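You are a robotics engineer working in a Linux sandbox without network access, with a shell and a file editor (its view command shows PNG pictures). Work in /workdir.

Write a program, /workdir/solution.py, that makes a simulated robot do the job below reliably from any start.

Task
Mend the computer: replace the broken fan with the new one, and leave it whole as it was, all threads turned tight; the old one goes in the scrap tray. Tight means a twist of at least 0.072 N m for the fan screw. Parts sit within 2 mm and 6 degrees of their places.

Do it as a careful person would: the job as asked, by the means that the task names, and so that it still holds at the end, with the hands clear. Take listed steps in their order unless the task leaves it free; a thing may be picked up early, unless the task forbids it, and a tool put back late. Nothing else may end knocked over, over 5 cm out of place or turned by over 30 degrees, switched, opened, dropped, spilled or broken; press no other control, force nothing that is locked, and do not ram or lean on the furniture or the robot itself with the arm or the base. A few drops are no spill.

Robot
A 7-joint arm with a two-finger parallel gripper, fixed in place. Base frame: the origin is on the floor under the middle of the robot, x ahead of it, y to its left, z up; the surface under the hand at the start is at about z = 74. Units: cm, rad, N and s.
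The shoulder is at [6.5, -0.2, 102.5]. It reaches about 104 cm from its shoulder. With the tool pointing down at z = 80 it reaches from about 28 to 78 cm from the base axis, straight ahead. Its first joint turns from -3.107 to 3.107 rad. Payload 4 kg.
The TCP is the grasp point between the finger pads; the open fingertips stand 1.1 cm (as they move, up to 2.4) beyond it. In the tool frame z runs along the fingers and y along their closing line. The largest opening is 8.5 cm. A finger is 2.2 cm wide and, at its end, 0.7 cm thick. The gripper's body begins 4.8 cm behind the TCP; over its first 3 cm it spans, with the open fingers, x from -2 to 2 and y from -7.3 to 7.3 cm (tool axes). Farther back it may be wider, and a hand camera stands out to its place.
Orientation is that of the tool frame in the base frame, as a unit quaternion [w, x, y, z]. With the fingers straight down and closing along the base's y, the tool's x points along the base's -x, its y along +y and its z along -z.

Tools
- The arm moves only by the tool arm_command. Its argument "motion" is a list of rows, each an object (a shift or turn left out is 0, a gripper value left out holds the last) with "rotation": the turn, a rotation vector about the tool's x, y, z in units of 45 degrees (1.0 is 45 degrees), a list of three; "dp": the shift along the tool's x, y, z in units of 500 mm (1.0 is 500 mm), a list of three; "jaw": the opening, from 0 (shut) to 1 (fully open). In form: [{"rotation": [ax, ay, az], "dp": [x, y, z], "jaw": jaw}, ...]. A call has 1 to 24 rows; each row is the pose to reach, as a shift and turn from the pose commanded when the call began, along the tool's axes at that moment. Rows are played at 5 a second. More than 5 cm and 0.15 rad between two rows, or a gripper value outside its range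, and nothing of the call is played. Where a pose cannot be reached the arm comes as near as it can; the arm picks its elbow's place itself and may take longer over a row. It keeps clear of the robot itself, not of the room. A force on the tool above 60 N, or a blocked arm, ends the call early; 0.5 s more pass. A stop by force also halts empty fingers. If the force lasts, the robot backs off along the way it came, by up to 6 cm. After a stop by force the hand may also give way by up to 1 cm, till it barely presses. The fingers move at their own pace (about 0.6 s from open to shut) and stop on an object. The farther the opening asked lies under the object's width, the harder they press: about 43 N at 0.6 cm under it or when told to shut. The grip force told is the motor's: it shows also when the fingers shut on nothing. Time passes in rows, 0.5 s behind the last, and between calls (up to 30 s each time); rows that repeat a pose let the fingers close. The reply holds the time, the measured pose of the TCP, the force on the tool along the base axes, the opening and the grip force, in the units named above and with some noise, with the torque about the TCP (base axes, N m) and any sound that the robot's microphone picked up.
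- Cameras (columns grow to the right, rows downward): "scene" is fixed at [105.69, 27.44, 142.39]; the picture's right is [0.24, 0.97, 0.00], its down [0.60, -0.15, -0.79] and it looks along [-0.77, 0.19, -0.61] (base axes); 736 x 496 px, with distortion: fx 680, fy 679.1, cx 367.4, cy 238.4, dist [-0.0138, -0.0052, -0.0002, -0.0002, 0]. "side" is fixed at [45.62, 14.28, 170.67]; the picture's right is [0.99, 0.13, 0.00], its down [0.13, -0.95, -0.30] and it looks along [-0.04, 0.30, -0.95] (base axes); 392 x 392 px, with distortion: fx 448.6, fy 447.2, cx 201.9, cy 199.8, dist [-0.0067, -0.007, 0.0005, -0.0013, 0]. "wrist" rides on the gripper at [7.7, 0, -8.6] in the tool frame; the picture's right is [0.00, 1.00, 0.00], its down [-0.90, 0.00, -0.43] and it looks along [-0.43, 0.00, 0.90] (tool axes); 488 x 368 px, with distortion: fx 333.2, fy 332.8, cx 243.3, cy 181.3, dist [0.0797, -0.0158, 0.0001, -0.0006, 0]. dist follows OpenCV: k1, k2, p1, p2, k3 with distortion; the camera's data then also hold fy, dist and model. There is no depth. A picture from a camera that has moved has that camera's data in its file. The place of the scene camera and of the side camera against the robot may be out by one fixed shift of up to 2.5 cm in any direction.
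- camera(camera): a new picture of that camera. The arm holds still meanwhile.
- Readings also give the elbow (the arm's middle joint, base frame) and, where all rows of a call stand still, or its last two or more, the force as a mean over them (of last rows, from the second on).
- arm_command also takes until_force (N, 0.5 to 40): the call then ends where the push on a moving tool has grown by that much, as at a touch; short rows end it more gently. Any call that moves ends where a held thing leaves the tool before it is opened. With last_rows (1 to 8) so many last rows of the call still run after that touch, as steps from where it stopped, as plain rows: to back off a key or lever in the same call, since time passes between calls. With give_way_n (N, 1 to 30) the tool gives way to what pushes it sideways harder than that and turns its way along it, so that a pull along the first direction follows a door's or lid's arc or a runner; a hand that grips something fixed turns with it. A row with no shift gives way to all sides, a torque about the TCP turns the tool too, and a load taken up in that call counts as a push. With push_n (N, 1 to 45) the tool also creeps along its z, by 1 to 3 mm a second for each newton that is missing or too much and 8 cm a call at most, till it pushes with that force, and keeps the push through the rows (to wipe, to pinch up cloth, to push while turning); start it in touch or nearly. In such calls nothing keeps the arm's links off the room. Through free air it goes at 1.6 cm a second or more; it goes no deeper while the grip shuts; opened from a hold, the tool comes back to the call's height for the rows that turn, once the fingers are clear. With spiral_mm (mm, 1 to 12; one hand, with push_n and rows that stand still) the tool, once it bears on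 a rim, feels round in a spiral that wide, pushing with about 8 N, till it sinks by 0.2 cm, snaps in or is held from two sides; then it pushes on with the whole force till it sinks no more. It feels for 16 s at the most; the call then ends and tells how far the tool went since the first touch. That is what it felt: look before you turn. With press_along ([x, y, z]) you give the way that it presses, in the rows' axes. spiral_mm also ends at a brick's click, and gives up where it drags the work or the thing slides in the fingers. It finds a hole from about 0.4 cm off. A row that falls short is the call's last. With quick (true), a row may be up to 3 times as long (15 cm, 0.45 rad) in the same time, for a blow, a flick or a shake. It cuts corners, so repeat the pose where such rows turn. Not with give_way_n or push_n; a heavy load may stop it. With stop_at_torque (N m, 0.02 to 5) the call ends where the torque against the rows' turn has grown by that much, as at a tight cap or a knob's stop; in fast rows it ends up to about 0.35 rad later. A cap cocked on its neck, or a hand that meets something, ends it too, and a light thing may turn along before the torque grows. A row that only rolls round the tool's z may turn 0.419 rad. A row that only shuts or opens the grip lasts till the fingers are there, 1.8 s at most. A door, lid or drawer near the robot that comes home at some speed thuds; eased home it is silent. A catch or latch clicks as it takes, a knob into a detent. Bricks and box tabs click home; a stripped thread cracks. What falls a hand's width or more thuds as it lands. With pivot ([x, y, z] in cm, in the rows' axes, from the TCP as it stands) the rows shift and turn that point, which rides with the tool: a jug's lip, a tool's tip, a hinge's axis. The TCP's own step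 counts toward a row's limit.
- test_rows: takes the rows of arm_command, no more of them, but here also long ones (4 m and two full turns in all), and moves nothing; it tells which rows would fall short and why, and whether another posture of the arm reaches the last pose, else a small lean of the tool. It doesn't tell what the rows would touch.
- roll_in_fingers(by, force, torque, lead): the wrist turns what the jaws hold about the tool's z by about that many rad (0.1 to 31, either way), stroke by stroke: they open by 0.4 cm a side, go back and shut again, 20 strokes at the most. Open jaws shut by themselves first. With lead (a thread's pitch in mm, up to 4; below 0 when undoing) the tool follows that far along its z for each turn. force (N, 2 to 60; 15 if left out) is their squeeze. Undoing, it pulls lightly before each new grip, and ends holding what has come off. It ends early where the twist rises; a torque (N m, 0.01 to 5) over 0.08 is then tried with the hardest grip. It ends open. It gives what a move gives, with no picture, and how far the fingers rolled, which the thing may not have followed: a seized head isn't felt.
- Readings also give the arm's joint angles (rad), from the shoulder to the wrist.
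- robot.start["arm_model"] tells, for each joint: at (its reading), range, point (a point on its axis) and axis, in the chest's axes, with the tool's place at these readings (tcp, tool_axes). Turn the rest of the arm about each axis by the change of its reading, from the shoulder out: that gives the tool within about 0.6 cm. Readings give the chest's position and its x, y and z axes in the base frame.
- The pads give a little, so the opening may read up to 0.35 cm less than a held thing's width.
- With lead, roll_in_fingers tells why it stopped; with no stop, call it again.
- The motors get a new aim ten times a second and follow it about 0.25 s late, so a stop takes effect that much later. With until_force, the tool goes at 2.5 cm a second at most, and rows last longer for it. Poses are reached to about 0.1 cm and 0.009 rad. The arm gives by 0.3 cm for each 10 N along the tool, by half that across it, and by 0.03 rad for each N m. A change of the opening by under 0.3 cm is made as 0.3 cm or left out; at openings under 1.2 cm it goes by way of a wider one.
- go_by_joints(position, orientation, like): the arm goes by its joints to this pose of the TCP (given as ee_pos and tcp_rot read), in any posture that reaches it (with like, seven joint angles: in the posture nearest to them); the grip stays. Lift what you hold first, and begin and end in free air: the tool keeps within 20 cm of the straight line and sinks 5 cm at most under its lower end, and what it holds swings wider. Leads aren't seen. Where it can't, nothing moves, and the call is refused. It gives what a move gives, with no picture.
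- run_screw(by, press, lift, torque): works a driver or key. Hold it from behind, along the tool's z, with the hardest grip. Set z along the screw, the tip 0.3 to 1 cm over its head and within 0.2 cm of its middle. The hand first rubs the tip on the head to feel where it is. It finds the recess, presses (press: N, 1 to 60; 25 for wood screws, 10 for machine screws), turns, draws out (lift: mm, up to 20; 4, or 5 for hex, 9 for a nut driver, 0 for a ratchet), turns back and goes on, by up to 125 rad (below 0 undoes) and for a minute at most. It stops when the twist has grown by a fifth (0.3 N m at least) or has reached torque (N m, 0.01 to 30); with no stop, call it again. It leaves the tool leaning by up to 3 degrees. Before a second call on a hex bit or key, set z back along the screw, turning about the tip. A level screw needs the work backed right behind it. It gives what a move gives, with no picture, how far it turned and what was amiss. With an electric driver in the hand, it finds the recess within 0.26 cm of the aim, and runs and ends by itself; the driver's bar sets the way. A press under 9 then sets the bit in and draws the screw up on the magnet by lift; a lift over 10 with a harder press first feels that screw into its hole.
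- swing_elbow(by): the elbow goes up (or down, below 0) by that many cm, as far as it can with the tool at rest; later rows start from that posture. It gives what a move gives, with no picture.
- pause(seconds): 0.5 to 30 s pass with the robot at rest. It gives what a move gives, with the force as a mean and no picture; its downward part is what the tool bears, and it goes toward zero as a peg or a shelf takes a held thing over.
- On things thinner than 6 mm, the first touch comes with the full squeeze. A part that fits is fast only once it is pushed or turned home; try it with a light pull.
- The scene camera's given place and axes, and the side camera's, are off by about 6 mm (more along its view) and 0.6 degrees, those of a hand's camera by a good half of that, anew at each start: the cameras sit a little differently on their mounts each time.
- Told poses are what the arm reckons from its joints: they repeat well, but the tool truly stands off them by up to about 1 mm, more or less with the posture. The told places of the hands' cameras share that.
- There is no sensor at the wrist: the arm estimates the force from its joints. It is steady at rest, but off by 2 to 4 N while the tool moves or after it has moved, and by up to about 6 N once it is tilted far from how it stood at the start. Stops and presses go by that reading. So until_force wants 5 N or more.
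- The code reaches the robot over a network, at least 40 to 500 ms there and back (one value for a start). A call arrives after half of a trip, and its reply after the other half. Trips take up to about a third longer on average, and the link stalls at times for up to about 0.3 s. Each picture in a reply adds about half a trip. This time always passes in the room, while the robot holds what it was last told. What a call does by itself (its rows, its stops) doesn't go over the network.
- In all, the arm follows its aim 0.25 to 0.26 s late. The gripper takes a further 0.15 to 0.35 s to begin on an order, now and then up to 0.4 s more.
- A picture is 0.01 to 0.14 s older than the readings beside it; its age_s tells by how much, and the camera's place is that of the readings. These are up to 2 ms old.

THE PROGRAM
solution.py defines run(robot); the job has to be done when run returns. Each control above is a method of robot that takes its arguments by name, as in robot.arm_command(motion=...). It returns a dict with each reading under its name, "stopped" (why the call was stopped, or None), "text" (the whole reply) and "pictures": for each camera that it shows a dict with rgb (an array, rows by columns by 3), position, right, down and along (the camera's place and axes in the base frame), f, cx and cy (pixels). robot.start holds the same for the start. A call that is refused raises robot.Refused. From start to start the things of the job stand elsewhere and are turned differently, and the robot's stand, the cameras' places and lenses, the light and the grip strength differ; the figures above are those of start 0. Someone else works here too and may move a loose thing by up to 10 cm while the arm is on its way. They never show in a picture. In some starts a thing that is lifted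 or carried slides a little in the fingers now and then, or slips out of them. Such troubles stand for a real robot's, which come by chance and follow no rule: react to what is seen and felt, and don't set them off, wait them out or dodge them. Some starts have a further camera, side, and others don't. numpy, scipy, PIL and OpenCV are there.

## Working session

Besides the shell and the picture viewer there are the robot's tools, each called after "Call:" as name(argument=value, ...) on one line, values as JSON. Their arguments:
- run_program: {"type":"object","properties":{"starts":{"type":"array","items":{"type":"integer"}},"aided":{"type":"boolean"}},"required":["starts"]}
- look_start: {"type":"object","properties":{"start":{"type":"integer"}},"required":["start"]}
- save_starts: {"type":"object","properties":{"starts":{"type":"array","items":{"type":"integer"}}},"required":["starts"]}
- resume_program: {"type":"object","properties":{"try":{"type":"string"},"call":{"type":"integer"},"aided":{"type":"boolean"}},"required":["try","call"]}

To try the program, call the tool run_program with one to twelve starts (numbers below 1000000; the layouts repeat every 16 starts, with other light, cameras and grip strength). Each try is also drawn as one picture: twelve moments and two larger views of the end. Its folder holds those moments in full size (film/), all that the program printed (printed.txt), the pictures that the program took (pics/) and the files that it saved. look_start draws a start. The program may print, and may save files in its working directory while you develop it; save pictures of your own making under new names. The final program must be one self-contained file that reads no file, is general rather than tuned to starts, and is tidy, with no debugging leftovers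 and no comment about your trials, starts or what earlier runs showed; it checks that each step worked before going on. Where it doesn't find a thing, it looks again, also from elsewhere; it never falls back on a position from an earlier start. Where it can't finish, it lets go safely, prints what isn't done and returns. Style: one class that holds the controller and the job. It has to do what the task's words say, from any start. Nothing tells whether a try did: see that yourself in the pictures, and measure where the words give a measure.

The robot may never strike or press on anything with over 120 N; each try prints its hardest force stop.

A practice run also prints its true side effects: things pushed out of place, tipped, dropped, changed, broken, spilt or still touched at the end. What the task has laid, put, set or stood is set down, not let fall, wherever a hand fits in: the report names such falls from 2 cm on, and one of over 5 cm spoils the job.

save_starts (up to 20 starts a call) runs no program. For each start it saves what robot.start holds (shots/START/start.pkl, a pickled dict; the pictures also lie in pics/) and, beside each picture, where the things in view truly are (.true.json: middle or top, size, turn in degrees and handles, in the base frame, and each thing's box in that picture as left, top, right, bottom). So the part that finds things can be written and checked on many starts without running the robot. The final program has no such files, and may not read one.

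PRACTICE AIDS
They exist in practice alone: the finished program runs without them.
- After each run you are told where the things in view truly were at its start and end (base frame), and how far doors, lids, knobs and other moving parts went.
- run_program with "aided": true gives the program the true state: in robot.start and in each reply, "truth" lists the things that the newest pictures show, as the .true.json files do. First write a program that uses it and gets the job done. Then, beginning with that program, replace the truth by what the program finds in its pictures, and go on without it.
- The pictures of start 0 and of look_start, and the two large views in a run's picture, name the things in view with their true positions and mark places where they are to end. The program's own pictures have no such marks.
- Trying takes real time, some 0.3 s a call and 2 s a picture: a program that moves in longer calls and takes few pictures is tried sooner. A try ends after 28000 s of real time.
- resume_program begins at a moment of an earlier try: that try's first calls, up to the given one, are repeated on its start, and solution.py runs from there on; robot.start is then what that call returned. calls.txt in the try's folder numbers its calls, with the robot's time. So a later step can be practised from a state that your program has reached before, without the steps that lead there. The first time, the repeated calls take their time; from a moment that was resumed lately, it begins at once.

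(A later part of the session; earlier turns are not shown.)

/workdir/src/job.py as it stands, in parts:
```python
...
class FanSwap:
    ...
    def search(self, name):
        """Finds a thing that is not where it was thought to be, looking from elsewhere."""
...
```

```bash
cd /workdir && grep -n -B22 -A14 -E "force on|60 N|blocked" runs/058_start94/log.txt | cut -c1-250 | head -90
```

```text
9-  18.1     travel((45.15 38.10 87.00 y90.2 t0.0)) -> True p[45.08, 38.07, 86.94] e[-0.07 -0.03 -0.06] F[1.3, -0.2, -1.2] gap8.52/0   J[0.946, 0.728, 0.309, 1.405, -0.232, 1.047, -2.164]
10-             PIC wrist new[27.6, 33.3, 74.7] y21.0 t0; guard[45.0, 37.9, 80.3] y0.0 t0; screw[42.6, 35.4, 79.5] y0.0 t0; screw[47.5, 40.3, 79.5] y0.0 t0; bro[45.0, 37.9, 79.1] y0.0 t0; compu[45.0, 37.9, 77.2] y0.0 t0;
11-  18.1       spot(computer, view, [1:(45.15 38.10 78.34 y0.2 t0.4)], 4, n6) -> (45.15 37.90 78.34 y0.1 t0.3) sup 0.93
12-  18.1     recognise(computer, (45.15 38.10 78.34 y0.2 t0.4)) -> (45.15 37.90 78.34 y0.1 t0.3)
13-  18.1   } find -> (45.15 37.90 78.34 y0.1 t0.3)
14-  21.8     move((45.15 38.10 87.00 y92.4 t0.0), step=2.500) -> True p[45.1, 38.11, 86.96] e[-0.05  0.01 -0.04] F[0.7, -0.1, 0.2] gap8.52/0  
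15-  21.8   travel((45.15 38.10 87.00 y92.4 t0.0)) -> True p[45.1, 38.11, 86.96] e[-0.05  0.01 -0.04] F[0.7, -0.1, 0.2] gap8.52/0   J[0.939, 0.726, 0.297, 1.403, -0.225, 1.045, -2.129]
16-         PIC wrist new[27.6, 33.3, 74.7] y21.0 t0; guard[45.0, 37.9, 80.3] y0.0 t0; screw[42.6, 35.4, 79.5] y0.0 t0; screw[47.5, 40.3, 79.5] y0.0 t0; bro[45.0, 37.9, 79.1] y0.0 t0; compu[45.0, 37.9, 77.2] y0.0 t0;
17-  21.8   spot(computer, view, [1:(45.15 37.90 78.34 y0.1 t0.3)], 3, n6) -> (45.13 37.90 78.35 y0.1 t0.4) sup 0.90
18-  27.5     move((45.15 38.10 87.00 y178.4 t0.0), step=2.500) -> True p[45.12, 38.08, 87.03] e[-0.03 -0.02  0.03] F[1.4, 0.3, -1.6] gap8.52/0  
19-  27.5   travel((45.15 38.10 87.00 y178.4 t0.0)) -> True p[45.12, 38.08, 87.03] e[-0.03 -0.02  0.03] F[1.4, 0.3, -1.6] gap8.52/0   J[0.724, 0.723, -0.084, 1.389, 0.066, 1.035, -0.848]
20-         PIC wrist new[27.6, 33.3, 74.7] y21.0 t0; guard[45.0, 37.9, 80.3] y0.0 t0; screw[42.6, 35.4, 79.5] y0.0 t0; screw[47.5, 40.3, 79.5] y0.0 t0; bro[45.0, 37.9, 79.1] y0.0 t0; compu[45.0, 37.9, 77.2] y0.0 t0;
21-  27.5   spot(computer, view, [1:(45.15 37.90 78.34 y0.1 t0.3)], 3, n6) -> (45.16 38.12 78.36 y0.0 t0.3) sup 0.92
22-  33.3     move((45.15 38.10 87.00 y-89.9 t0.0), step=2.500) -> True p[45.12, 38.06, 87.0] e[-0.03 -0.04  0.  ] F[1.7, -0.6, -2.9] gap8.52/0  
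23-  33.3   travel((45.15 38.10 87.00 y-89.9 t0.0)) -> True p[45.12, 38.06, 87.0] e[-0.03 -0.04  0.  ] F[1.7, -0.6, -2.9] gap8.52/0   J[0.504, 0.777, -0.485, 1.384, 0.38, 1.073, 0.524]
24-         PIC wrist new[27.6, 33.3, 74.7] y21.0 t0; guard[45.0, 37.9, 80.3] y0.0 t0; screw[42.6, 35.4, 79.5] y0.0 t0; screw[47.5, 40.3, 79.5] y0.0 t0; bro[45.0, 37.9, 79.1] y0.0 t0; compu[45.0, 37.9, 77.2] y0.0 t0;
25-  33.3   spot(computer, view, [1:(45.15 37.90 78.34 y0.1 t0.3)], 3, n6) -> (44.95 38.11 78.36 y0.1 t0.2) sup 0.91
26-  39.9     move((45.15 38.10 87.00 y-4.0 t0.0), step=2.500) -> True p[45.13, 38.08, 87.0] e[-0.02 -0.02  0.  ] F[0.6, -0.7, -2.0] gap8.52/0  
27-  39.9   travel((45.15 38.10 87.00 y-4.0 t0.0)) -> True p[45.13, 38.08, 87.0] e[-0.02 -0.02  0.  ] F[0.6, -0.7, -2.0] gap8.52/0   J[0.517, 0.771, -0.464, 1.386, 0.367, 1.068, 2.028]
28-         PIC wrist new[27.6, 33.3, 74.7] y21.0 t0; guard[45.0, 37.9, 80.3] y0.0 t0; screw[42.6, 35.4, 79.5] y0.0 t0; screw[47.5, 40.3, 79.5] y0.0 t0; bro[45.0, 37.9, 79.1] y0.0 t0; compu[45.0, 37.9, 77.2] y0.0 t0;
29-  39.9   spot(computer, view, [1:(45.15 37.90 78.34 y0.1 t0.3)], 3, n6) -> (44.95 37.93 78.33 y0.0 t0.1) sup 0.97
30-  43.3   move((45.05 38.01 84.28 y-4.0 t0.0), gap=1.700) -> True p[45.0, 38.05, 84.23] e[-0.05  0.04 -0.05] F[0.9, 0.9, -2.4] gap1.68/0  
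31:  46.6   move((45.05 38.01 81.48 y-4.0 t0.0), step=0.120, until_force=6) -> False p[44.98, 37.99, 83.18] e[0. 0. 0.] F[0.5, -2.6, -1.4] gap1.64/0 stopped in row 13: the force on the tool changed b 
32-  46.6 } survey -> None
33-  46.6 turn_screws(-1) {
34-  46.6   feel_head(-1, -1) {
35-  46.6     find(computer) {
36-  50.4         move((45.05 38.01 85.68 y-4.0 t0.0), (45.05 38.01 87.05 y-4.0 t0.0), step=1.200) -> True p[45.02, 38.04, 87.08] e[-0.03  0.03  0.03] F[1.7, -0.4, -2.8] gap1.64/0  
37-  60.5         move((45.05 38.01 87.05 y90.1 t0.0), step=2.500) -> True p[45.02, 37.96, 87.08] e[-0.03 -0.05  0.03] F[0.6, 1.0, -1.1] gap1.64/0  
38-  60.5       travel((45.05 38.01 87.05 y90.1 t0.0)) -> True p[45.02, 37.96, 87.08] e[-0.03 -0.05  0.03] F[0.6, 1.0, -1.1] gap1.64/0   J[1.21, 0.822, 0.819, 1.426, -0.621, 1.162, -1.869]
39-  62.3       grip(7.400) -> None p[45.04, 38.01, 87.06] e[-0.01 -0.    0.01] F[-1.0, 0.7, -0.9] gap7.44/0  
40-               PIC wrist new[27.6, 33.3, 74.7] y21.0 t0; guard[45.0, 37.9, 80.3] y0.0 t0; screw[42.6, 35.5, 79.5] y0.0 t0; screw[47.5, 40.4, 79.5] y0.0 t0; bro[45.0, 37.9, 79.1] y0.0 t0; compu[45.0, 37.9, 77.2] y0.0 t0;
41-  62.3         spot(computer, view, [1:(45.05 38.01 78.45 y0.1 t0.0)], 12, least=0.350) -> (45.04 37.99 78.45 y0.2 t0.0) sup 0.98
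42-  62.3       recognise(computer, (45.05 38.01 78.45 y0.1 t0.0)) -> (45.04 37.99 78.45 y0.2 t0.0)
43-  62.3     } find -> (45.04 37.99 78.45 y0.2 t0.0)
44-  67.2       move((42.60 35.53 86.06 y134.2 t0.0), step=2.500) -> True p[42.56, 35.51, 86.04] e[-0.04 -0.02 -0.02] F[1.9, -0.2, -1.6] gap7.44/0  
45-  67.2     travel((42.60 35.53 86.06 y134.2 t0.0)) -> True p[42.56, 35.51, 86.04] e[-0.04 -0.02 -0.02] F[1.9, -0.2, -1.6] gap7.44/0   J[0.757, 0.658, -0.019, 1.555, 0.016, 0.927, -1.576]
46-  68.9     grip(0) -> None p[42.57, 35.51, 86.05] e[-0.03 -0.02 -0.01] F[1.9, 0.1, -1.6] gap0.00/36  
47:  73.6     move((42.60 35.53 82.26 y134.2 t0.0), step=0.162, until_force=6) -> False p[42.56, 35.51, 83.53] e[0. 0. 0.] F[1.5, 0.2, -1.7] gap0.00/35 stopped in row 20: the force on the tool changed b 
48-  74.6     move((42.60 35.53 83.93 y134.2 t0.0), step=0.300) -> True p[42.59, 35.5, 83.89] e[-0.01 -0.03 -0.04] F[0.7, 0.5, -2.1] gap0.00/36  
49-  76.0     grip(1.700) -> None p[42.59, 35.5, 83.89] e[-0.01 -0.03 -0.04] F[0.7, 0.4, -2.1] gap1.68/0  
50:  78.5     move((42.60 35.53 82.26 y134.2 t0.0), step=0.120, until_force=6) -> False p[42.59, 35.52, 83.17] e[0. 0. 0.] F[1.4, 0.6, -1.4] gap1.68/0 stopped in row 10: the force on the tool changed b 
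51-  79.3     move((42.60 35.53 83.15 y134.2 t0.0)) -> True p[42.59, 35.53, 83.17] e[-0.01  0.    0.02] F[1.5, 0.6, -1.4] gap1.68/0  
52-  79.3   } feel_head -> 0.379
53-  79.3   strokes(9, -1) {
54-  83.3     roll(-3.142, 0) -> True p[42.51, 35.5, 83.23] e[-0.09 -0.03  0.08] F[-0.8, -1.0, 1.4] gap0.88/45  
55-  86.8     roll(3.142, 1.700) -> True p[42.57, 35.54, 83.23] e[-0.03  0.01  0.08] F[0.3, 0.3, -1.9] gap1.72/0  
56-  90.3     roll(-3.142, 0) -> True p[42.6, 35.42, 83.25] e[ 0.   -0.11  0.1 ] F[-3.2, -4.0, -1.3] gap0.88/45  
57-  94.2     roll(3.142, 1.700) -> True p[42.57, 35.58, 83.17] e[-0.03  0.05  0.02] F[0.8, 1.3, -1.0] gap1.72/0  
58-  97.6     roll(-3.142, 0) -> True p[42.59, 35.44, 83.24] e[-0.01 -0.09  0.09] F[-2.4, -3.7, -1.9] gap0.88/45  
59- 102.3     roll(3.142, 1.700) -> True p[42.55, 35.51, 83.17] e[-0.05 -0.02  0.02] F[0.1, 0.2, -1.6] gap1.72/0  
60- 105.7     roll(-3.142, 0) -> True p[42.52, 35.47, 83.23] e[-0.08 -0.06  0.08] F[-3.4, -1.1, -0.7] gap0.88/45  
61- 109.2     roll(3.142, 1.700) -> True p[42.56, 35.59, 83.16] e[-0.04  0.06  0.01] F[3.0, -0.3, -1.5] gap1.72/0  
62- 112.6     roll(-3.142, 0) -> True p[42.58, 35.37, 83.25] e[-0.02 -0.16  0.1 ] F[-2.7, -2.4, 1.1] gap0.88/45  
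63- 117.0     roll(3.142, 1.700) -> True p[42.65, 35.44, 83.15] e[ 0.05 -0.09  0.  ] F[0.5, 1.0, -0.3] gap1.76/0  
64- 120.5     roll(-3.142, 0) -> True p[42.61, 35.36, 83.22] e[ 0.01 -0.17  0.07] F[-3.8, -1.7, -1.6] gap0.88/45  
65- 123.9     roll(3.142, 1.700) -> True p[42.56, 35.52, 83.15] e[-0.04 -0.01  0.  ] F[1.1, -0.9, -1.4] gap1.68/0  
66- 127.4     roll(-3.142, 0) -> True p[42.63, 35.33, 83.22] e[ 0.03 -0.2   0.07] F[-2.2, -4.7, -1.6] gap0.88/45  
67- 131.7     roll(3.142, 1.700) -> True p[42.58, 35.55, 83.15] e[-0.02  0.02  0.  ] F[1.5, 2.7, 0.2] gap1.76/0  
68- 135.2     roll(-3.142, 0) -> True p[42.67, 35.31, 83.21] e[ 0.07 -0.22  0.06] F[-1.8, -4.6, -2.3] gap0.88/45  
69- 139.3     roll(3.142, 1.700) -> True p[42.58, 35.52, 83.16] e[-0.02 -0.01  0.01] F[0.7, -0.3, -1.6] gap1.76/0  
70- 142.7     roll(-3.142, 0) -> True p[42.68, 35.32, 83.19] e[ 0.08 -0.21  0.04] F[-1.1, -4.7, 0.1] gap0.88/45  
71- 146.2     roll(3.142, 1.700) -> True p[42.56, 35.54, 83.16] e[-0.04  0.01  0.01] F[0.1, 1.3, 0.6] gap1.76/0  
72- 146.2   } strokes -> True
73- 146.2   feel_head(-1, -1) {
74- 146.2     find(computer) {
75- 148.5         move((42.60 35.53 85.65 y134.2 t0.0), (42.60 35.53 87.05 y134.2 t0.0), step=1.200) -> True p[42.62, 35.53, 86.97] e[ 0.02  0.   -0.08] F[2.1, -1.9, -2.5] gap1.76/0  
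76- 152.8         move((45.04 37.99 87.05 y90.2 t0.0), step=2.500) -> True p[45.05, 37.98, 86.99] e[ 0.01 -0.01 -0.06] F[1.1, 0.2, -0.4] gap1.76/0  
77- 152.8       travel((45.04 37.99 87.05 y90.2 t0.0)) -> True p[45.05, 37.98, 86.99] e[ 0.01 -0.01 -0.06] F[1.1, 0.2, -0.4] gap1.76/0   J[1.079, 0.761, 0.559, 1.412, -0.426, 1.093, -2.014]
78- 154.3       grip(7.400) -> None p[45.05, 37.98, 86.98] e[ 0.01 -0.01 -0.07] F[1.2, 0.2, -0.4] gap7.40/0  
79-               PIC wrist new[27.6, 33.3, 74.7] y21.0 t0; guard[45.0, 37.8, 80.3] y1.0 t0; screw[42.6, 35.3, 79.9] y179.0 t0; screw[47.5, 40.3, 79.5] y1.0 t0; bro[45.0, 37.8, 79.1] y1.0 t0; compu[45.0, 37.8, 77.2] y1.0 t0;
80- 154.3         spot(computer, view, [1:(45.04 37.99 78.45 y0.2 t0.0)], 12, least=0.350) -> (45.07 37.89 78.45 y1.0 t0.0) sup 0.96
81- 154.3       recognise(computer, (45.04 37.99 78.45 y0.2 t0.0)) -> (45.07 37.89 78.45 y1.0 t0.0)
82- 154.3     } find -> (45.07 37.89 78.45 y1.0 t0.0)
83- 158.7       move((42.67 35.40 86.06 y134.0 t0.0), step=2.500) -> True p[42.61, 35.37, 86.04] e[-0.06 -0.03 -0.02] F[1.9, 0.9, -2.3] gap7.40/0  
84- 158.7     travel((42.67 35.40 86.06 y134.0 t0.0)) -> True p[42.61, 35.37, 86.04] e[-0.06 -0.03 -0.02] F[1.9, 0.9, -2.3] gap7.40/0   J[0.922, 0.661, 0.253, 1.564, -0.192, 0.941, -1.408]
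85- 160.7     grip(0) -> None p[42.62, 35.38, 86.04] e[-0.05 -0.02 -0.02] F[1.9, 0.9, -2.4] gap0.00/36  
86: 164.6     move((42.67 35.40 82.26 y134.0 t0.0), step=0.162, until_force=6) -> False p[42.67, 35.37, 83.86] e[0. 0. 0.] F[0.5, -0.7, -2.5] gap0.00/35 stopped in row 17: the force on the tool changed b 
87- 165.6     move((42.67 35.40 84.26 y134.0 t0.0), step=0.300) -> True p[42.69, 35.37, 84.25] e[ 0.02 -0.03 -0.01] F[0.0, 0.1, -2.7] gap0.00/36  
88- 167.0     grip(1.700) -> None p[42.65, 35.37, 84.23] e[-0.02 -0.03 -0.03] F[1.5, 1.3, -2.2] gap1.68/0  
89: 170.2     move((42.67 35.40 82.26 y134.0 t0.0), step=0.120, until_force=6) -> False p[42.66, 35.41, 83.16] e[0. 0. 0.] F[2.1, 0.9, -2.4] gap1.68/0 stopped in row 13: the force on the tool changed b 
90- 171.0     move((42.67 35.40 83.14 y134.0 t0.0)) -> True p[42.66, 35.32, 83.18] e[-0.01 -0.08  0.04] F[0.3, 1.4, 0.2] gap1.68/0  
91- 171.0   } feel_head -> 0.719
92- 171.0   strokes(4, -1) {
93- 174.9     roll(-3.142, 0) -> True p[42.62, 35.34, 83.2] e[-0.05 -0.06  0.06] F[-0.6, 0.0, 1.9] gap0.88/44  
94- 178.5     roll(3.142, 1.700) -> True p[42.68, 35.44, 83.18] e[0.01 0.04 0.04] F[1.9, 0.0, -1.3] gap1.76/0  
95- 182.2     roll(-3.142, 0) -> True p[42.66, 35.33, 83.19] e[-0.01 -0.07  0.05] F[0.2, 0.2, -0.2] gap0.88/45  
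96- 185.9     roll(3.142, 1.700) -> True p[42.65, 35.44, 83.17] e[-0.02  0.04  0.03] F[0.1, -0.3, -3.3] gap1.76/0  
97- 189.3     roll(-3.142, 0) -> True p[42.67, 35.33, 83.19] e[ 0.   -0.07  0.05] F[1.4, -0.4, 0.7] gap0.88/45  
98- 192.8     roll(3.142, 1.700) -> True p[42.59, 35.52, 83.19] e[-0.08  0.12  0.05] F[-0.9, -1.6, -2.6] gap1.76/0  
```

```bash
cd /workdir && n=$(grep -n "INJECT stack" runs/058_start94/log.txt | cut -d: -f1); sed -n "$((n-12)),$((n+50))p" runs/058_start94/log.txt | cut -c1-240; grep -n "stopped in" runs/058_start94/log.txt | grep -v "changed b" | cut -c1-260
```

```text
 356.3     recognise(stack, (45.11 37.88 80.75 y0.7 t0.0)) -> (45.13 37.86 80.75 y0.6 t0.0)
 356.3   } find -> (45.13 37.86 80.75 y0.6 t0.0)
 356.3   take(stack) {
 356.3     grasp_of(stack, (45.13 37.86 80.75 y0.6 t0.0)) -> (45.13 37.86 80.54 y90.6 t0.0)
 358.1     move((45.13 37.86 84.04 y90.6 t0.0), gap=7.400) -> True p[45.04, 37.87, 83.97] e[-0.09  0.01 -0.07] F[1.2, 0.3, -0.4] gap7.47/0  
           PIC wrist new[27.6, 33.3, 74.7] y21.0 t0; guard[45.0, 37.7, 80.3] y0.0 t0; screw[42.6, 35.3, 79.9] y174.0 t0; screw[47.5, 40.3, 79.9] y179.0 t0; bro[45.0, 37.8, 79.1] y0.0 t0; compu[45.1, 37.8, 77.2] y0.0 t0;
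 358.1     spot(stack, view, [1:(45.13 37.86 80.75 y0.6 t0.0)], 0.300, n6) -> (45.08 37.84 80.83 y0.6 t0.2) sup 0.83
 360.8     move((45.13 37.86 80.54 y90.6 t0.0), step=0.400, until_force=8) -> True p[45.03, 37.81, 80.49] e[-0.1  -0.05 -0.05] F[0.2, -0.6, -2.2] gap7.47/0  
 362.7     grip(0) -> None p[45.04, 37.86, 80.51] e[-0.09  0.   -0.03] F[1.6, 0.0, -1.6] gap6.01/44  
 362.7   } take -> True
 362.7   put(tray) {
 363.7     move((45.13 37.86 81.61 y90.6 t0.0), step=0.800) -> True p[45.05, 37.85, 81.58] e[-0.08 -0.01 -0.03] F[1.2, 0.6, -2.1] gap6.01/45  
INJECT stack h 1.1
 366.9   } put -> False
 366.9   put(tray) {
 366.9     lift(84.153) {
 369.3       move((45.13 37.86 82.81 y90.6 t0.0), step=0.300) -> True p[45.02, 37.93, 82.76] e[-0.11  0.07 -0.05] F[1.1, 1.2, -2.1] gap6.01/44  
             PIC wrist new[27.6, 33.3, 74.7] y21.0 t0; guard[45.1, 37.8, 81.4] y1.0 t0; screw[42.7, 35.4, 80.7] y175.0 t0; screw[47.5, 40.4, 80.7] y-179.0 t0; bro[45.0, 37.8, 80.3] y1.0 t0; compu[45.1, 37.9, 77.2] y1.0 t0;
 369.3       spot(computer, view, [2:(45.11 37.88 78.45 y0.7 t0.0)], 1, n6, least=0.750) -> (45.07 38.00 78.47 y1.2 t1.1) sup 0.97
 373.7       move((45.13 37.86 84.01 y90.6 t0.0), (45.13 37.86 84.01 y90.6 t0.0), (45.13 37.86 83.94 y90.6 t0.0), step=0.800) -> True p[45.06, 37.88, 83.93] e[-0.07  0.02 -0.01] F[1.3, -0.4, -3.7] gap6.01/44  
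 373.7     } lift -> True
 376.9     move((28.14 47.01 83.94 y167.2 t0.0), step=2.000) -> True p[28.03, 46.99, 84.0] e[-0.11 -0.02  0.06] F[2.0, 0.4, -2.3] gap6.01/43  
           PIC wrist new[27.6, 33.3, 74.7] y21.0 t0; guard[28.1, 46.9, 82.7] y77.0 t0; screw[29.9, 44.1, 81.9] y-109.0 t0; screw[26.2, 49.9, 82.0] y-103.0 t0; bro[28.1, 46.9, 81.5] y77.0 t0; compu[45.1, 37.9, 77.2] y1.0 t0;
 376.9     spot(stack, view, [4:(28.03 46.99 84.22 y77.1 t0.2)], 1.500, n6) -> (28.16 47.04 83.19 y77.1 t0.8) sup 0.75
 376.9     spot(tray, view, [1:(28.14 47.01 76.25 y77.2 t0.0)], 12, least=0.350) -> (28.50 46.92 76.25 y77.2 t0.0) sup 0.97
 381.0     move((28.46 46.90 79.90 y167.2 t0.8), step=0.800) -> True p[28.39, 46.84, 80.01] e[-0.07 -0.06  0.11] F[0.2, 1.7, -1.3] gap6.01/45  
 385.8     move((28.46 46.90 76.60 y167.2 t0.8), step=0.140, until_force=6) -> False p[28.42, 46.86, 77.64] e[0. 0. 0.] F[0.9, -0.4, -2.7] gap6.01/44 stopped in row 21: the force on the tool changed b 
           PIC wrist new[27.6, 33.3, 74.7] y21.0 t0; guard[28.5, 46.8, 76.3] y77.0 t1; screw[30.3, 43.9, 75.9] y-108.0 t0; screw[26.6, 49.8, 75.9] y-102.0 t0; bro[28.5, 46.8, 75.2] y78.0 t0; compu[45.1, 37.9, 77.2] y1.0 t0;
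 385.8     spot(stack, view, [4:(28.57 46.90 76.83 y77.5 t0.2)], 1.500, n6) -> (28.54 46.89 76.83 y77.7 t0.2) sup 0.78
 389.0     grip(7.400) -> None p[28.42, 46.87, 77.65] e[-0.04 -0.03  0.01] F[0.9, -0.2, -3.3] gap7.40/0  
 389.0   } put -> True
 389.0   rests_on(stack, tray) {
 389.0     find(stack) {
 391.4         move((28.43 46.92 80.14 y167.2 t0.8), (28.43 46.92 87.05 y167.2 t0.8), step=1.200) -> True p[28.41, 46.9, 87.07] e[-0.02 -0.02  0.02] F[1.9, -0.1, -2.0] gap7.40/0  
 393.1         move((28.54 46.89 87.05 y167.7 t0.0), step=2.500) -> True p[28.46, 46.88, 87.02] e[-0.08 -0.01 -0.03] F[1.1, -0.4, -2.5] gap7.40/0  
 393.1       travel((28.54 46.89 87.05 y167.7 t0.0)) -> True p[28.46, 46.88, 87.02] e[-0.08 -0.01 -0.03] F[1.1, -0.4, -2.5] gap7.40/0   J[1.164, 0.665, 0.073, 1.501, -0.056, 0.981, -1.293]
               PIC wrist new[27.6, 33.3, 74.7] y21.0 t0; guard[28.5, 46.8, 76.3] y78.0 t0; screw[30.3, 44.0, 75.9] y-108.0 t0; screw[26.6, 49.8, 75.9] y-102.0 t0; bro[28.5, 46.8, 75.1] y78.0 t0; compu[45.1, 37.9, 77.2] y1.0 t0;
 393.1         spot(stack, view, [1:(28.54 46.89 76.83 y77.7 t0.2)], 4, n6) -> (28.50 46.93 76.73 y77.6 t0.3) sup 0.95
 393.1       recognise(stack, (28.54 46.89 76.83 y77.7 t0.2)) -> (28.51 46.93 76.75 y77.6 t0.0)
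 393.1     } find -> (28.51 46.93 76.75 y77.6 t0.0)
 393.1     spot(tray, view, [1:(28.50 46.92 76.25 y77.2 t0.0)], 12, least=0.350) -> (28.13 47.02 76.25 y77.1 t0.0) sup 0.89
 393.1   } rests_on -> True
 393.1 } bring -> None
 393.1 bring(new fan, computer) {
 393.1   find(new fan) {
 397.9       move((28.11 33.38 87.05 y110.5 t0.0), step=2.500) -> True p[28.02, 33.39, 87.03] e[-0.09  0.01 -0.02] F[0.2, -0.7, -1.7] gap7.40/0  
 397.9     travel((28.11 33.38 87.05 y110.5 t0.0)) -> True p[28.02, 33.39, 87.03] e[-0.09  0.01 -0.02] F[0.2, -0.7, -1.7] gap7.40/0   J[1.232, 0.45, 0.344, 1.939, -0.215, 0.784, -1.981]
             PIC wrist new[27.6, 33.3, 74.7] y21.0 t0; guard[28.5, 46.8, 76.3] y78.0 t0; screw[30.3, 44.0, 75.9] y-108.0 t0; screw[26.6, 49.8, 75.9] y-102.0 t0; bro[28.5, 46.8, 75.1] y78.0 t0; compu[45.1, 37.9, 77.2] y1.0 t0;
 397.9       spot(new fan, view, [1:(28.11 33.38 75.55 y20.5 t0.0)], 4, n6) -> (27.61 33.36 75.53 y21.3 t0.2) sup 0.98
 397.9     recognise(new fan, (28.11 33.38 75.55 y20.5 t0.0)) -> (27.61 33.35 75.55 y21.3 t0.0)
 397.9   } find -> (27.61 33.35 75.55 y21.3 t0.0)
 397.9   take(new fan) {
 397.9     grasp_of(new fan, (27.61 33.35 75.55 y21.3 t0.0)) -> (27.61 33.35 76.14 y111.3 t0.0)
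 400.2       move((27.61 33.35 87.05 y111.3 t0.0), step=2.500) -> True p[27.58, 33.37, 87.0] e[-0.03  0.02 -0.05] F[1.4, 0.7, -0.6] gap7.40/0  
 400.2     travel((27.61 33.35 87.05 y111.3 t0.0)) -> True p[27.58, 33.37, 87.0] e[-0.03  0.02 -0.05] F[1.4, 0.7, -0.6] gap7.40/0   J[1.243, 0.447, 0.34, 1.946, -0.209, 0.782, -1.983]
 401.6     move((27.61 33.35 79.64 y111.3 t0.0), gap=7.400) -> True p[27.63, 33.3, 79.53] e[ 0.02 -0.05 -0.11] F[2.2, 0.7, -1.4] gap7.40/0  
           PIC wrist new[27.6, 33.3, 74.7] y21.0 t0; guard[28.5, 46.8, 76.3] y78.0 t0; screw[30.3, 44.0, 75.9] y-108.0 t0; screw[26.6, 49.8, 75.9] y-102.0 t0; bro[28.5, 46.8, 75.1] y78.0 t0; compu[45.1, 37.9, 77.2] y1.0 t0;
 401.6     spot(new fan, view, [1:(27.61 33.35 75.55 y21.3 t0.0)], 0.300, n6) -> (27.63 33.38 75.55 y21.2 t0.1) sup 0.98
 404.4     move((27.61 33.35 76.14 y111.3 t0.0), step=0.400, until_force=8) -> True p[27.56, 33.31, 76.11] e[-0.05 -0.04 -0.03] F[0.8, -1.2, -4.1] gap7.40/0  
 406.2     grip(0) -> None p[27.56, 33.31, 76.14] e[-0.05 -0.04  0.  ] F[1.2, -1.0, -4.2] gap6.01/45  
 406.2   } take -> True
 406.2   put(computer) {
 407.4     move((27.61 33.35 78.18 y111.3 t0.0), step=0.800) -> True p[27.52, 33.35, 78.17] e[-0.09 -0.   -0.01] F[2.5, -2.2, -0.5] gap6.01/45  
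268: 424.5     grip(0) -> None p[28.15, 33.13, 77.96] e[0. 0. 0.] F[0.7, -1.2, -1.4] gap0.00/35 stopped in row 1: the force on the tool passed its 
```

```bash
cd /workdir && sed -n 243,300p runs/058_start94/log.txt | cut -c1-260; grep -nE "^[0-9]+ 4(0[6-9]|1[0-9]|2[0-9]|3[0-5])\.[0-9] s" runs/058_start94/calls.txt | cut -c1-200; ls runs/058_start94/pics | tr '\n' ' '
```

```text
 401.6     spot(new fan, view, [1:(27.61 33.35 75.55 y21.3 t0.0)], 0.300, n6) -> (27.63 33.38 75.55 y21.2 t0.1) sup 0.98
 404.4     move((27.61 33.35 76.14 y111.3 t0.0), step=0.400, until_force=8) -> True p[27.56, 33.31, 76.11] e[-0.05 -0.04 -0.03] F[0.8, -1.2, -4.1] gap7.40/0  
 406.2     grip(0) -> None p[27.56, 33.31, 76.14] e[-0.05 -0.04  0.  ] F[1.2, -1.0, -4.2] gap6.01/45  
 406.2   } take -> True
 406.2   put(computer) {
 407.4     move((27.61 33.35 78.18 y111.3 t0.0), step=0.800) -> True p[27.52, 33.35, 78.17] e[-0.09 -0.   -0.01] F[2.5, -2.2, -0.5] gap6.01/45  
INJECT new fan h 2.0
 412.6     grip(7.400) -> None p[27.52, 33.35, 78.15] e[-0.09 -0.   -0.03] F[2.5, -2.1, -0.4] gap7.44/0  
 412.6   } put -> False
 412.6   find(new fan) {
 414.9       move((27.61 33.35 80.68 y111.3 t0.0), (27.61 33.35 87.05 y111.3 t0.0), step=1.200) -> True p[27.57, 33.35, 87.06] e[-0.04 -0.    0.01] F[1.7, -0.8, -2.2] gap7.44/0  
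 416.6       move((27.52 33.35 87.05 y111.2 t0.0), step=2.500) -> True p[27.44, 33.37, 87.04] e[-0.08  0.02 -0.01] F[2.3, -1.2, -3.2] gap7.44/0  
 416.6     travel((27.52 33.35 87.05 y111.2 t0.0)) -> True p[27.44, 33.37, 87.04] e[-0.08  0.02 -0.01] F[2.3, -1.2, -3.2] gap7.44/0   J[1.251, 0.447, 0.351, 1.948, -0.215, 0.782, -1.981]
             PIC wrist new[27.6, 33.3, 74.7] y20.0 t0; guard[28.5, 46.8, 76.3] y78.0 t0; screw[30.3, 44.0, 75.9] y-108.0 t0; screw[26.6, 49.8, 75.9] y-102.0 t0; bro[28.5, 46.8, 75.1] y78.0 t0; compu[45.1, 37.9, 77.2] y1.0 t0;
 416.6       spot(new fan, view, [1:(27.52 33.35 77.57 y21.2 t0.2)], 4, n6) -> (27.98 32.92 76.71 y20.2 t2.4) sup 0.59
 416.6     recognise(new fan, (27.52 33.35 77.57 y21.2 t0.2)) -> (27.98 32.92 76.71 y20.2 t2.4)
 416.6   } find -> (27.98 32.92 76.71 y20.2 t2.4)
 416.6   take(new fan) {
 416.6     grasp_of(new fan, (27.98 32.92 76.71 y20.2 t2.4)) -> (27.99 32.95 77.30 y110.1 t2.4)
 419.0       move((28.04 33.08 87.05 y110.1 t2.4), step=2.500) -> True p[27.99, 33.04, 87.08] e[-0.05 -0.04  0.03] F[-0.1, -0.8, -2.6] gap7.44/0  
 419.0     travel((28.04 33.08 87.05 y110.1 t2.4)) -> True p[27.99, 33.04, 87.08] e[-0.05 -0.04  0.03] F[-0.1, -0.8, -2.6] gap7.44/0   J[1.255, 0.473, 0.367, 1.901, -0.197, 0.848, -2.004]
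 420.4     move((28.04 33.08 80.79 y110.1 t2.4), gap=7.400) -> True p[28.02, 33.04, 80.78] e[-0.02 -0.04 -0.01] F[-0.2, -0.4, -1.0] gap7.44/0  
           PIC wrist new[27.6, 33.3, 74.7] y20.0 t0; guard[28.5, 46.8, 76.3] y78.0 t0; screw[30.3, 44.0, 75.9] y-108.0 t0; screw[26.6, 49.8, 75.9] y-102.0 t0; bro[28.5, 46.8, 75.1] y78.0 t0; compu[45.1, 37.9, 77.2] y1.0 t0;
 420.4     spot(new fan, view, [1:(27.98 32.92 76.71 y20.2 t2.4)], 0.300, n6) -> (28.01 32.85 76.27 y19.7 t1.8) sup 0.53
 423.1     move((27.99 32.95 77.30 y110.1 t2.4), step=0.400, until_force=8) -> True p[27.95, 32.93, 77.28] e[-0.04 -0.02 -0.02] F[1.1, -0.7, -2.0] gap7.44/0  
 424.5     grip(0) -> None p[28.15, 33.13, 77.96] e[0. 0. 0.] F[0.7, -1.2, -1.4] gap0.00/35 stopped in row 1: the force on the tool passed its 
 426.4     grip(7.400) -> None p[28.14, 33.12, 77.96] e[-0.01 -0.01  0.  ] F[0.5, 0.3, -2.0] gap7.44/0  
 426.4   } take -> False
 426.4   find(new fan) {
 428.9       move((28.19 33.22 80.46 y110.3 t2.3), (28.19 33.22 87.05 y110.3 t2.3), step=1.200) -> True p[28.18, 33.21, 86.97] e[-0.01 -0.01 -0.08] F[0.7, 0.5, -2.2] gap7.44/0  
 430.5       move((27.98 32.92 87.05 y110.2 t0.0), step=2.500) -> True p[27.97, 32.92, 86.98] e[-0.01 -0.   -0.07] F[1.8, -0.9, -1.6] gap7.44/0  
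 430.5     travel((27.98 32.92 87.05 y110.2 t0.0)) -> True p[27.97, 32.92, 86.98] e[-0.01 -0.   -0.07] F[1.8, -0.9, -1.6] gap7.44/0   J[1.244, 0.445, 0.36, 1.953, -0.216, 0.777, -1.977]
             PIC wrist new[25.4, 32.6, 74.7] y19.0 t0; guard[28.5, 46.8, 76.3] y78.0 t0; screw[30.3, 44.0, 75.9] y-108.0 t0; screw[26.6, 49.8, 75.9] y-102.0 t0; bro[28.5, 46.8, 75.1] y78.0 t0; compu[45.1, 37.9, 77.2] y1.0 t0;
 430.5       spot(new fan, view, [1:(27.98 32.92 76.71 y20.2 t2.4)], 4, n6) -> (25.83 32.23 76.55 y19.5 t1.0) sup 0.63
 430.5     recognise(new fan, (27.98 32.92 76.71 y20.2 t2.4)) -> (25.83 32.23 76.55 y19.5 t1.0)
 432.6       move((25.83 32.23 87.05 y109.5 t0.0), step=2.500) -> True p[25.78, 32.21, 86.9] e[-0.05 -0.02 -0.15] F[1.9, -0.5, -1.6] gap7.44/0  
 432.6     travel((25.83 32.23 87.05 y109.5 t0.0)) -> True p[25.78, 32.21, 86.9] e[-0.05 -0.02 -0.15] F[1.9, -0.5, -1.6] gap7.44/0   J[1.292, 0.414, 0.363, 2.011, -0.209, 0.747, -2.028]
             PIC wrist new[25.4, 32.6, 74.7] y19.0 t0; guard[28.5, 46.8, 76.3] y78.0 t0; screw[30.3, 44.0, 75.9] y-108.0 t0; screw[26.6, 49.8, 75.9] y-102.0 t0; bro[28.5, 46.8, 75.1] y78.0 t0; compu[45.1, 37.9, 77.2] y1.0 t0;
 432.6       spot(new fan, view, [1:(25.83 32.23 76.55 y19.5 t1.0)], 4, n6) -> (25.40 32.72 75.50 y19.6 t0.2) sup 0.99
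 432.6     recognise(new fan, (25.83 32.23 76.55 y19.5 t1.0)) -> (25.41 32.71 75.55 y19.6 t0.0)
 432.6   } find -> (25.41 32.71 75.55 y19.6 t0.0)
 432.6   take(new fan) {
 432.6     grasp_of(new fan, (25.41 32.71 75.55 y19.6 t0.0)) -> (25.41 32.71 76.14 y109.6 t0.0)
 434.9       move((25.41 32.71 87.05 y109.6 t0.0), step=2.500) -> True p[25.32, 32.69, 86.91] e[-0.09 -0.02 -0.14] F[2.2, -0.6, -2.4] gap7.44/0  
 434.9     travel((25.41 32.71 87.05 y109.6 t0.0)) -> True p[25.32, 32.69, 86.91] e[-0.09 -0.02 -0.14] F[2.2, -0.6, -2.4] gap7.44/0   J[1.306, 0.419, 0.361, 2.004, -0.209, 0.752, -2.046]
 436.3     move((25.41 32.71 79.64 y109.6 t0.0), gap=7.400) -> True p[25.39, 32.66, 79.52] e[-0.02 -0.05 -0.12] F[0.5, -0.8, -3.2] gap7.44/0  
           PIC wrist new[25.4, 32.6, 74.7] y19.0 t0; guard[28.5, 46.8, 76.3] y78.0 t0; screw[30.3, 44.0, 75.9] y-108.0 t0; screw[26.6, 49.8, 75.9] y-102.0 t0; bro[28.5, 46.8, 75.1] y78.0 t0; compu[45.1, 37.9, 77.2] y1.0 t0;
 436.3     spot(new fan, view, [1:(25.41 32.71 75.55 y19.6 t0.0)], 0.300, n6) -> (25.40 32.64 75.54 y19.6 t0.2) sup 0.98
 439.2     move((25.41 32.71 76.14 y109.6 t0.0), step=0.400, until_force=8) -> True p[25.36, 32.64, 75.92] e[-0.05 -0.07 -0.22] F[0.4, -0.4, -1.2] gap7.44/0  
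 441.3     grip(0) -> None p[25.37, 32.64, 75.96] e[-0.04 -0.07 -0.18] F[0.5, -0.4, -1.2] gap6.01/44  
 441.3   } take -> True
 441.3   put(computer) {
 441.3     lift(82.953) {
 444.3       move((25.41 32.71 78.54 y109.6 t0.0), (25.41 32.71 83.54 y109.6 t0.0), (25.41 32.71 83.54 y109.6 t0.0), step=0.800) -> True p[25.4, 32.67, 83.36] e[-0.01 -0.04 -0.18] F[1.1, 0.3, -1.7] gap6.01/45  
 444.3     } lift -> True
 447.1     move((45.11 37.88 83.54 y90.7 t0.0), step=2.000) -> True p[45.08, 37.79, 83.46] e[-0.03 -0.09 -0.08] F[0.4, -1.0, -1.8] gap6.01/45  
           PIC wrist new[45.1, 37.7, 82.3] y0.0 t0; guard[28.5, 46.8, 76.3] y78.0 t0; screw[30.3, 44.0, 75.9] y-108.0 t0; screw[26.6, 49.8, 75.9] y-102.0 t0; bro[28.5, 46.8, 75.1] y78.0 t0; compu[45.1, 37.9, 77.2] y1.0 t0;
 447.1     spot(new fan, view, [4:(45.08 37.79 82.88 y0.6 t0.2)], 1.500, n6) -> (45.17 37.82 83.08 y0.4 t0.3) sup 0.94
163:163 406.2 s arm_command
164:164 407.4 s arm_command
165:165 409.0 s arm_command
166:166 410.8 s arm_command
167:167 412.6 s arm_command
168:168 414.9 s arm_command
169:169 415.8 s swing_elbow
170:170 416.6 s arm_command
171:171 416.6 s camera
172:172 418.2 s swing_elbow
173:173 419.0 s arm_command
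174:174 420.4 s arm_command
175:175 420.4 s camera
176:176 423.1 s arm_command
177:177 424.5 s arm_command
178:178 426.4 s arm_command
179:179 428.9 s arm_command
180:180 429.7 s swing_elbow
181:181 430.5 s arm_command
182:182 430.6 s camera
183:183 431.9 s swing_elbow
184:184 432.6 s arm_command
185:185 432.7 s camera
186:186 434.2 s swing_elbow
187:187 434.9 s arm_command
000_scene.json 000_scene.png 000_side.json 000_side.png 000_wrist.json 000_wrist.png 006_wrist.json 006_wrist.png 010_wrist.json 010_wrist.png 014_wrist.json 014_wrist.png 018_wrist.json 018_wrist.png 022_wrist.json 022_wrist.png 026_wrist.json 026_wrist.png 037_wrist.json 037_wrist.png 080_wrist.json 080_wrist.png 106_wrist.json 106_wrist.png 143_wrist.json 143_wrist.png 167_wrist.json 167_wrist.png 170_wrist.json 170_wrist.png 172_wrist.json 172_wrist.png 180_wrist.json 180_wrist.png 183_wrist.json 183_wrist.png 187_wrist.json 187_wrist.png 192_wrist.json 192_wrist.png 195_wrist.json 195_wrist.png 200_wrist.json 200_wrist.png 210_wrist.json 210_wrist.png 214_wrist.json 214_wrist.png 222_wrist.json 222_wrist.png 225_wrist.json 225_wrist.png 229_wrist.json 229_wrist.png 235_wrist.json 235_wrist.png 237_wrist.json 237_wrist.png 240_wrist.json 240_wrist.png 245_wrist.json 245_wrist.png 249_wrist.json 249_wrist.png 251_wrist.json 251_wrist.png 261_wrist.json 261_wrist.png 263_wrist.json 263_wrist.png 269_wrist.json 269_wrist.png 271_wrist.json 271_wrist.png 274_wrist.json 274_wrist.png 279_wrist.json 279_wrist.png 280_wrist.json 280_wrist.png 317_wrist.json 317_wrist.png 350_wrist.json 350_wrist.png 384_wrist.json 384_wrist.png 417_wrist.json 417_wrist.png 419_wrist.json 419_wrist.png 433_wrist.json 433_wrist.png 434_wrist.json 434_wrist.png 437_wrist.json 437_wrist.png 
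```

```bash
cd /workdir && cat > dev/fits.py <<'EOF'
import re,glob,sys,numpy as np
from collections import defaultdict
KEY={'new fan':('new',0.75),'old fan':('bro',0.75),'guard':('guard',0.4),'stack':('guard',0.4)}
good=defaultdict(list); bad=[]
for d in sorted(glob.glob('/workdir/runs/*')):
    if int(d.split('/')[-1][:3])<int(sys.argv[1]): continue
    try: L=open(d+'/log.txt').read().split('\n')
    except OSError: continue
    truth={}
    for i,l in enumerate(L):
        if 'PIC wrist' in l:
            truth={m[0]:(np.array([float(x) for x in m[1].split(',')]),float(m[2])) for m in re.findall(r'(\w+)\[([^\]]*)\] y[-0-9.]+ t([0-9.]+)',l)}
        m=re.search(r'spot\((new fan|old fan|guard|stack), view, \[(\d+):.*\], ([0-9.]+).*-> \(([-0-9.]+) ([-0-9.]+) ([-0-9.]+) y[-0-9.]+ t([0-9.]+)\) sup ([0-9.]+)',l)
        if m and KEY[m[1]][0] in truth:
            c,t=truth[KEY[m[1]][0]]
            p=np.array([float(m[k]) for k in (4,5,6)]); h=KEY[m[1]][1]
            err=abs(np.linalg.norm(p-c)-h) if t>8 else np.linalg.norm(p-c-[0,0,h])
            kind='held' if m[3]=='1.500' or m[3]=='2' else 'ready' if m[3]=='0.300' else 'rec'
            if err>0.5 or abs(t-float(m[7]))>5: bad.append((d.split('/')[-1],i+1,m[1],kind,m[2],round(err,2),t,m[7],m[8]))
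            else: good[m[1],kind].append(float(m[8]))
for k,v in sorted(good.items()): print(k,len(v),np.round(np.percentile(v,[0,2,10,50]),2))
for b in bad: print(b)
EOF
python dev/fits.py 35
```

```text
('guard', 'held') 261 [0.56 0.58 0.67 0.79]
('guard', 'ready') 102 [0.64 0.74 0.8  0.88]
('guard', 'rec') 241 [0.68 0.73 0.78 0.86]
('new fan', 'held') 208 [0.72 0.79 0.85 0.92]
('new fan', 'ready') 83 [0.76 0.87 0.92 0.98]
('new fan', 'rec') 199 [0.77 0.87 0.9  0.96]
('old fan', 'held') 27 [0.91 0.91 0.93 0.95]
('old fan', 'ready') 27 [0.7  0.77 0.86 0.95]
('old fan', 'rec') 104 [0.58 0.79 0.89 0.97]
('stack', 'held') 152 [0.55 0.59 0.63 0.74]
('stack', 'ready') 182 [0.65 0.69 0.73 0.8 ]
('stack', 'rec') 170 [0.61 0.74 0.82 0.91]
('039_start44', 275, 'new fan', 'rec', '1', np.float64(1.16), 0.0, '0.3', '0.54')
('039_start46', 297, 'new fan', 'rec', '1', np.float64(1.13), 0.0, '0.6', '0.56')
('039_start46', 313, 'new fan', 'rec', '1', np.float64(0.43), 0.0, '7.0', '0.58')
('039_start46', 332, 'new fan', 'rec', '1', np.float64(0.44), 0.0, '9.3', '0.55')
('040_start58', 288, 'stack', 'rec', '400', np.float64(65.04), 116.0, '89.7', '0.56')
('042_start60', 248, 'old fan', 'rec', '6', np.float64(17.55), 25.0, '3.5', '0.51')
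('042_start60', 253, 'old fan', 'rec', '1', np.float64(18.33), 25.0, '2.7', '0.52')
('042_start60', 269, 'old fan', 'rec', '1', np.float64(18.97), 25.0, '7.5', '0.58')
('042_start60', 286, 'old fan', 'rec', '6', np.float64(18.38), 25.0, '4.6', '0.54')
('042_start60', 300, 'old fan', 'rec', '1', np.float64(19.02), 25.0, '5.5', '0.60')
('042_start60', 317, 'old fan', 'rec', '6', np.float64(18.32), 25.0, '3.9', '0.50')
('042_start60', 334, 'old fan', 'rec', '6', np.float64(18.2), 25.0, '3.2', '0.54')
('042_start60', 350, 'old fan', 'rec', '1', np.float64(19.08), 25.0, '5.5', '0.63')
('042_start60', 366, 'old fan', 'rec', '440', np.float64(19.23), 25.0, '27.9', '0.55')
('042_start61', 276, 'old fan', 'rec', '6', np.float64(6.43), 154.0, '1.4', '0.50')
('042_start61', 282, 'old fan', 'rec', '6', np.float64(0.03), 154.0, '26.1', '0.98')
('042_start61', 287, 'old fan', 'rec', '1', np.float64(0.02), 154.0, '27.0', '0.82')
('042_start61', 299, 'old fan', 'rec', '1', np.float64(0.01), 154.0, '26.6', '0.83')
('042_start61', 306, 'old fan', 'ready', '1', np.float64(0.0), 154.0, '27.2', '0.77')
('042_start61', 316, 'old fan', 'held', '4', np.float64(0.0), 179.0, '0.7', '0.97')
('042_start61', 320, 'old fan', 'held', '4', np.float64(0.02), 180.0, '0.4', '0.95')
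('042_start61', 325, 'old fan', 'held', '4', np.float64(0.06), 180.0, '0.3', '0.96')
('042_start61', 334, 'old fan', 'rec', '1', np.float64(0.01), 180.0, '0.6', '0.94')
('042_start61', 796, 'old fan', 'rec', '1', np.float64(0.0), 180.0, '0.2', '1.00')
('042_start62', 248, 'old fan', 'rec', '6', np.float64(16.72), 27.0, '7.7', '0.55')
('042_start62', 254, 'old fan', 'rec', '6', np.float64(16.26), 27.0, '0.9', '0.52')
('042_start62', 270, 'old fan', 'rec', '440', np.float64(16.74), 27.0, '8.0', '0.58')
('042_start62', 287, 'old fan', 'rec', '6', np.float64(15.96), 27.0, '4.3', '0.61')
('042_start62', 296, 'old fan', 'ready', '1', np.float64(16.39), 27.0, '14.4', '0.53')
('042_start63', 248, 'old fan', 'rec', '6', np.float64(19.79), 21.0, '1.0', '0.53')
('042_start63', 254, 'old fan', 'rec', '6', np.float64(19.88), 21.0, '3.0', '0.52')
('042_start63', 272, 'old fan', 'rec', '432', np.float64(20.66), 21.0, '31.0', '0.57')
('042_start63', 290, 'old fan', 'rec', '440', np.float64(20.22), 21.0, '43.0', '0.55')
('042_start63', 306, 'old fan', 'rec', '1', np.float64(20.31), 21.0, '43.2', '0.50')
('042_start63', 322, 'old fan', 'rec', '1', np.float64(20.56), 21.0, '36.0', '0.52')
('042_start63', 338, 'old fan', 'rec', '1', np.float64(20.58), 21.0, '38.4', '0.55')
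('042_start63', 354, 'old fan', 'rec', '1', np.float64(20.67), 21.0, '36.6', '0.51')
('042_start63', 370, 'old fan', 'rec', '1', np.float64(20.69), 21.0, '35.5', '0.51')
('042_start63', 379, 'old fan', 'ready', '1', np.float64(20.68), 21.0, '38.8', '0.55')
('042_start64', 248, 'old fan', 'rec', '6', np.float64(16.65), 63.0, '8.6', '0.60')
('042_start64', 254, 'old fan', 'rec', '6', np.float64(15.33), 63.0, '1.9', '0.51')
('042_start64', 271, 'old fan', 'rec', '6', np.float64(15.22), 63.0, '1.8', '0.53')
('042_start64', 285, 'old fan', 'rec', '1', np.float64(15.34), 63.0, '6.6', '0.58')
('042_start64', 302, 'old fan', 'rec', '6', np.float64(15.2), 63.0, '1.7', '0.55')
('042_start64', 309, 'old fan', 'ready', '1', np.float64(15.22), 63.0, '1.4', '0.51')
('042_start64', 320, 'old fan', 'held', '444', np.float64(8.34), 63.0, '14.5', '0.50')
('042_start64', 325, 'old fan', 'held', '436', np.float64(5.53), 62.0, '58.1', '0.52')
('042_start64', 330, 'old fan', 'held', '436', np.float64(10.02), 62.0, '10.2', '0.44')
('042_start64', 342, 'old fan', 'held', '452', np.float64(9.16), 62.0, '25.2', '0.48')
('042_start64', 347, 'old fan', 'held', '412', np.float64(9.74), 62.0, '14.7', '0.47')
('042_start64', 352, 'old fan', 'held', '444', np.float64(8.69), 62.0, '6.0', '0.48')
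('042_start64', 357, 'old fan', 'held', '444', np.float64(9.03), 62.0, '27.9', '0.50')
('042_start64', 362, 'old fan', 'held', '444', np.float64(9.85), 62.0, '29.5', '0.52')
('042_start64', 372, 'old fan', 'rec', '6', np.float64(11.72), 62.0, '4.9', '0.51')
('042_start64', 377, 'old fan', 'rec', '1', np.float64(11.84), 62.0, '7.4', '0.57')
('042_start64', 386, 'old fan', 'ready', '1', np.float64(11.93), 62.0, '8.1', '0.50')
('042_start64', 397, 'old fan', 'rec', '6', np.float64(12.61), 62.0, '7.3', '0.49')
('042_start64', 414, 'old fan', 'rec', '6', np.float64(12.65), 62.0, '7.3', '0.54')
('042_start64', 431, 'old fan', 'rec', '6', np.float64(12.7), 62.0, '6.6', '0.50')
('042_start65', 275, 'old fan', 'rec', '6', np.float64(12.3), 26.0, '0.5', '0.55')
('042_start65', 280, 'old fan', 'rec', '1', np.float64(12.97), 26.0, '3.0', '0.52')
('042_start65', 296, 'old fan', 'rec', '1', np.float64(13.0), 26.0, '3.1', '0.50')
('042_start65', 311, 'old fan', 'rec', '6', np.float64(12.92), 26.0, '3.2', '0.50')
('042_start65', 325, 'old fan', 'rec', '1', np.float64(13.04), 26.0, '2.9', '0.51')
('042_start65', 334, 'old fan', 'ready', '1', np.float64(13.17), 26.0, '0.4', '0.51')
('042_start65', 344, 'old fan', 'held', '4', np.float64(3.63), 0.0, '2.5', '0.51')
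('042_start65', 356, 'old fan', 'rec', '432', np.float64(3.11), 0.0, '19.7', '0.55')
('043_start66', 277, 'old fan', 'rec', '1', np.float64(26.03), 24.0, '18.4', '0.51')
('043_start66', 285, 'old fan', 'rec', '424', np.float64(20.96), 24.0, '12.9', '0.52')
('043_start66', 292, 'old fan', 'rec', '424', np.float64(18.7), 24.0, '9.7', '0.50')
('043_start66', 298, 'old fan', 'rec', '6', np.float64(10.44), 24.0, '10.1', '0.93')
('043_start69', 275, 'old fan', 'rec', '6', np.float64(0.02), 180.0, '0.2', '0.97')
('043_start69', 280, 'old fan', 'rec', '1', np.float64(0.04), 180.0, '0.8', '0.97')
('043_start69', 295, 'old fan', 'rec', '6', np.float64(0.01), 180.0, '0.5', '0.95')
('043_start69', 300, 'old fan', 'rec', '1', np.float64(0.0), 180.0, '0.4', '0.96')
('043_start69', 307, 'old fan', 'ready', '1', np.float64(0.06), 180.0, '0.3', '0.98')
('043_start69', 317, 'old fan', 'held', '4', np.float64(0.05), 180.0, '0.1', '0.96')
('043_start69', 321, 'old fan', 'held', '4', np.float64(0.02), 180.0, '0.1', '0.97')
('043_start69', 326, 'old fan', 'held', '4', np.float64(0.05), 180.0, '0.5', '0.94')
('043_start69', 335, 'old fan', 'rec', '1', np.float64(0.03), 180.0, '0.4', '0.95')
('043_start69', 754, 'old fan', 'rec', '1', np.float64(0.05), 180.0, '0.2', '1.00')
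('058_start92', 436, 'new fan', 'rec', '1', np.float64(1.84), 0.0, '6.0', '0.57')
('058_start92', 452, 'new fan', 'rec', '1', np.float64(1.4), 0.0, '0.9', '0.57')
('058_start94', 257, 'new fan', 'rec', '1', np.float64(1.37), 0.0, '2.4', '0.59')
('058_start94', 266, 'new fan', 'ready', '1', np.float64(1.02), 0.0, '1.8', '0.53')
('058_start94', 276, 'new fan', 'rec', '1', np.float64(1.24), 0.0, '1.0', '0.63')
```

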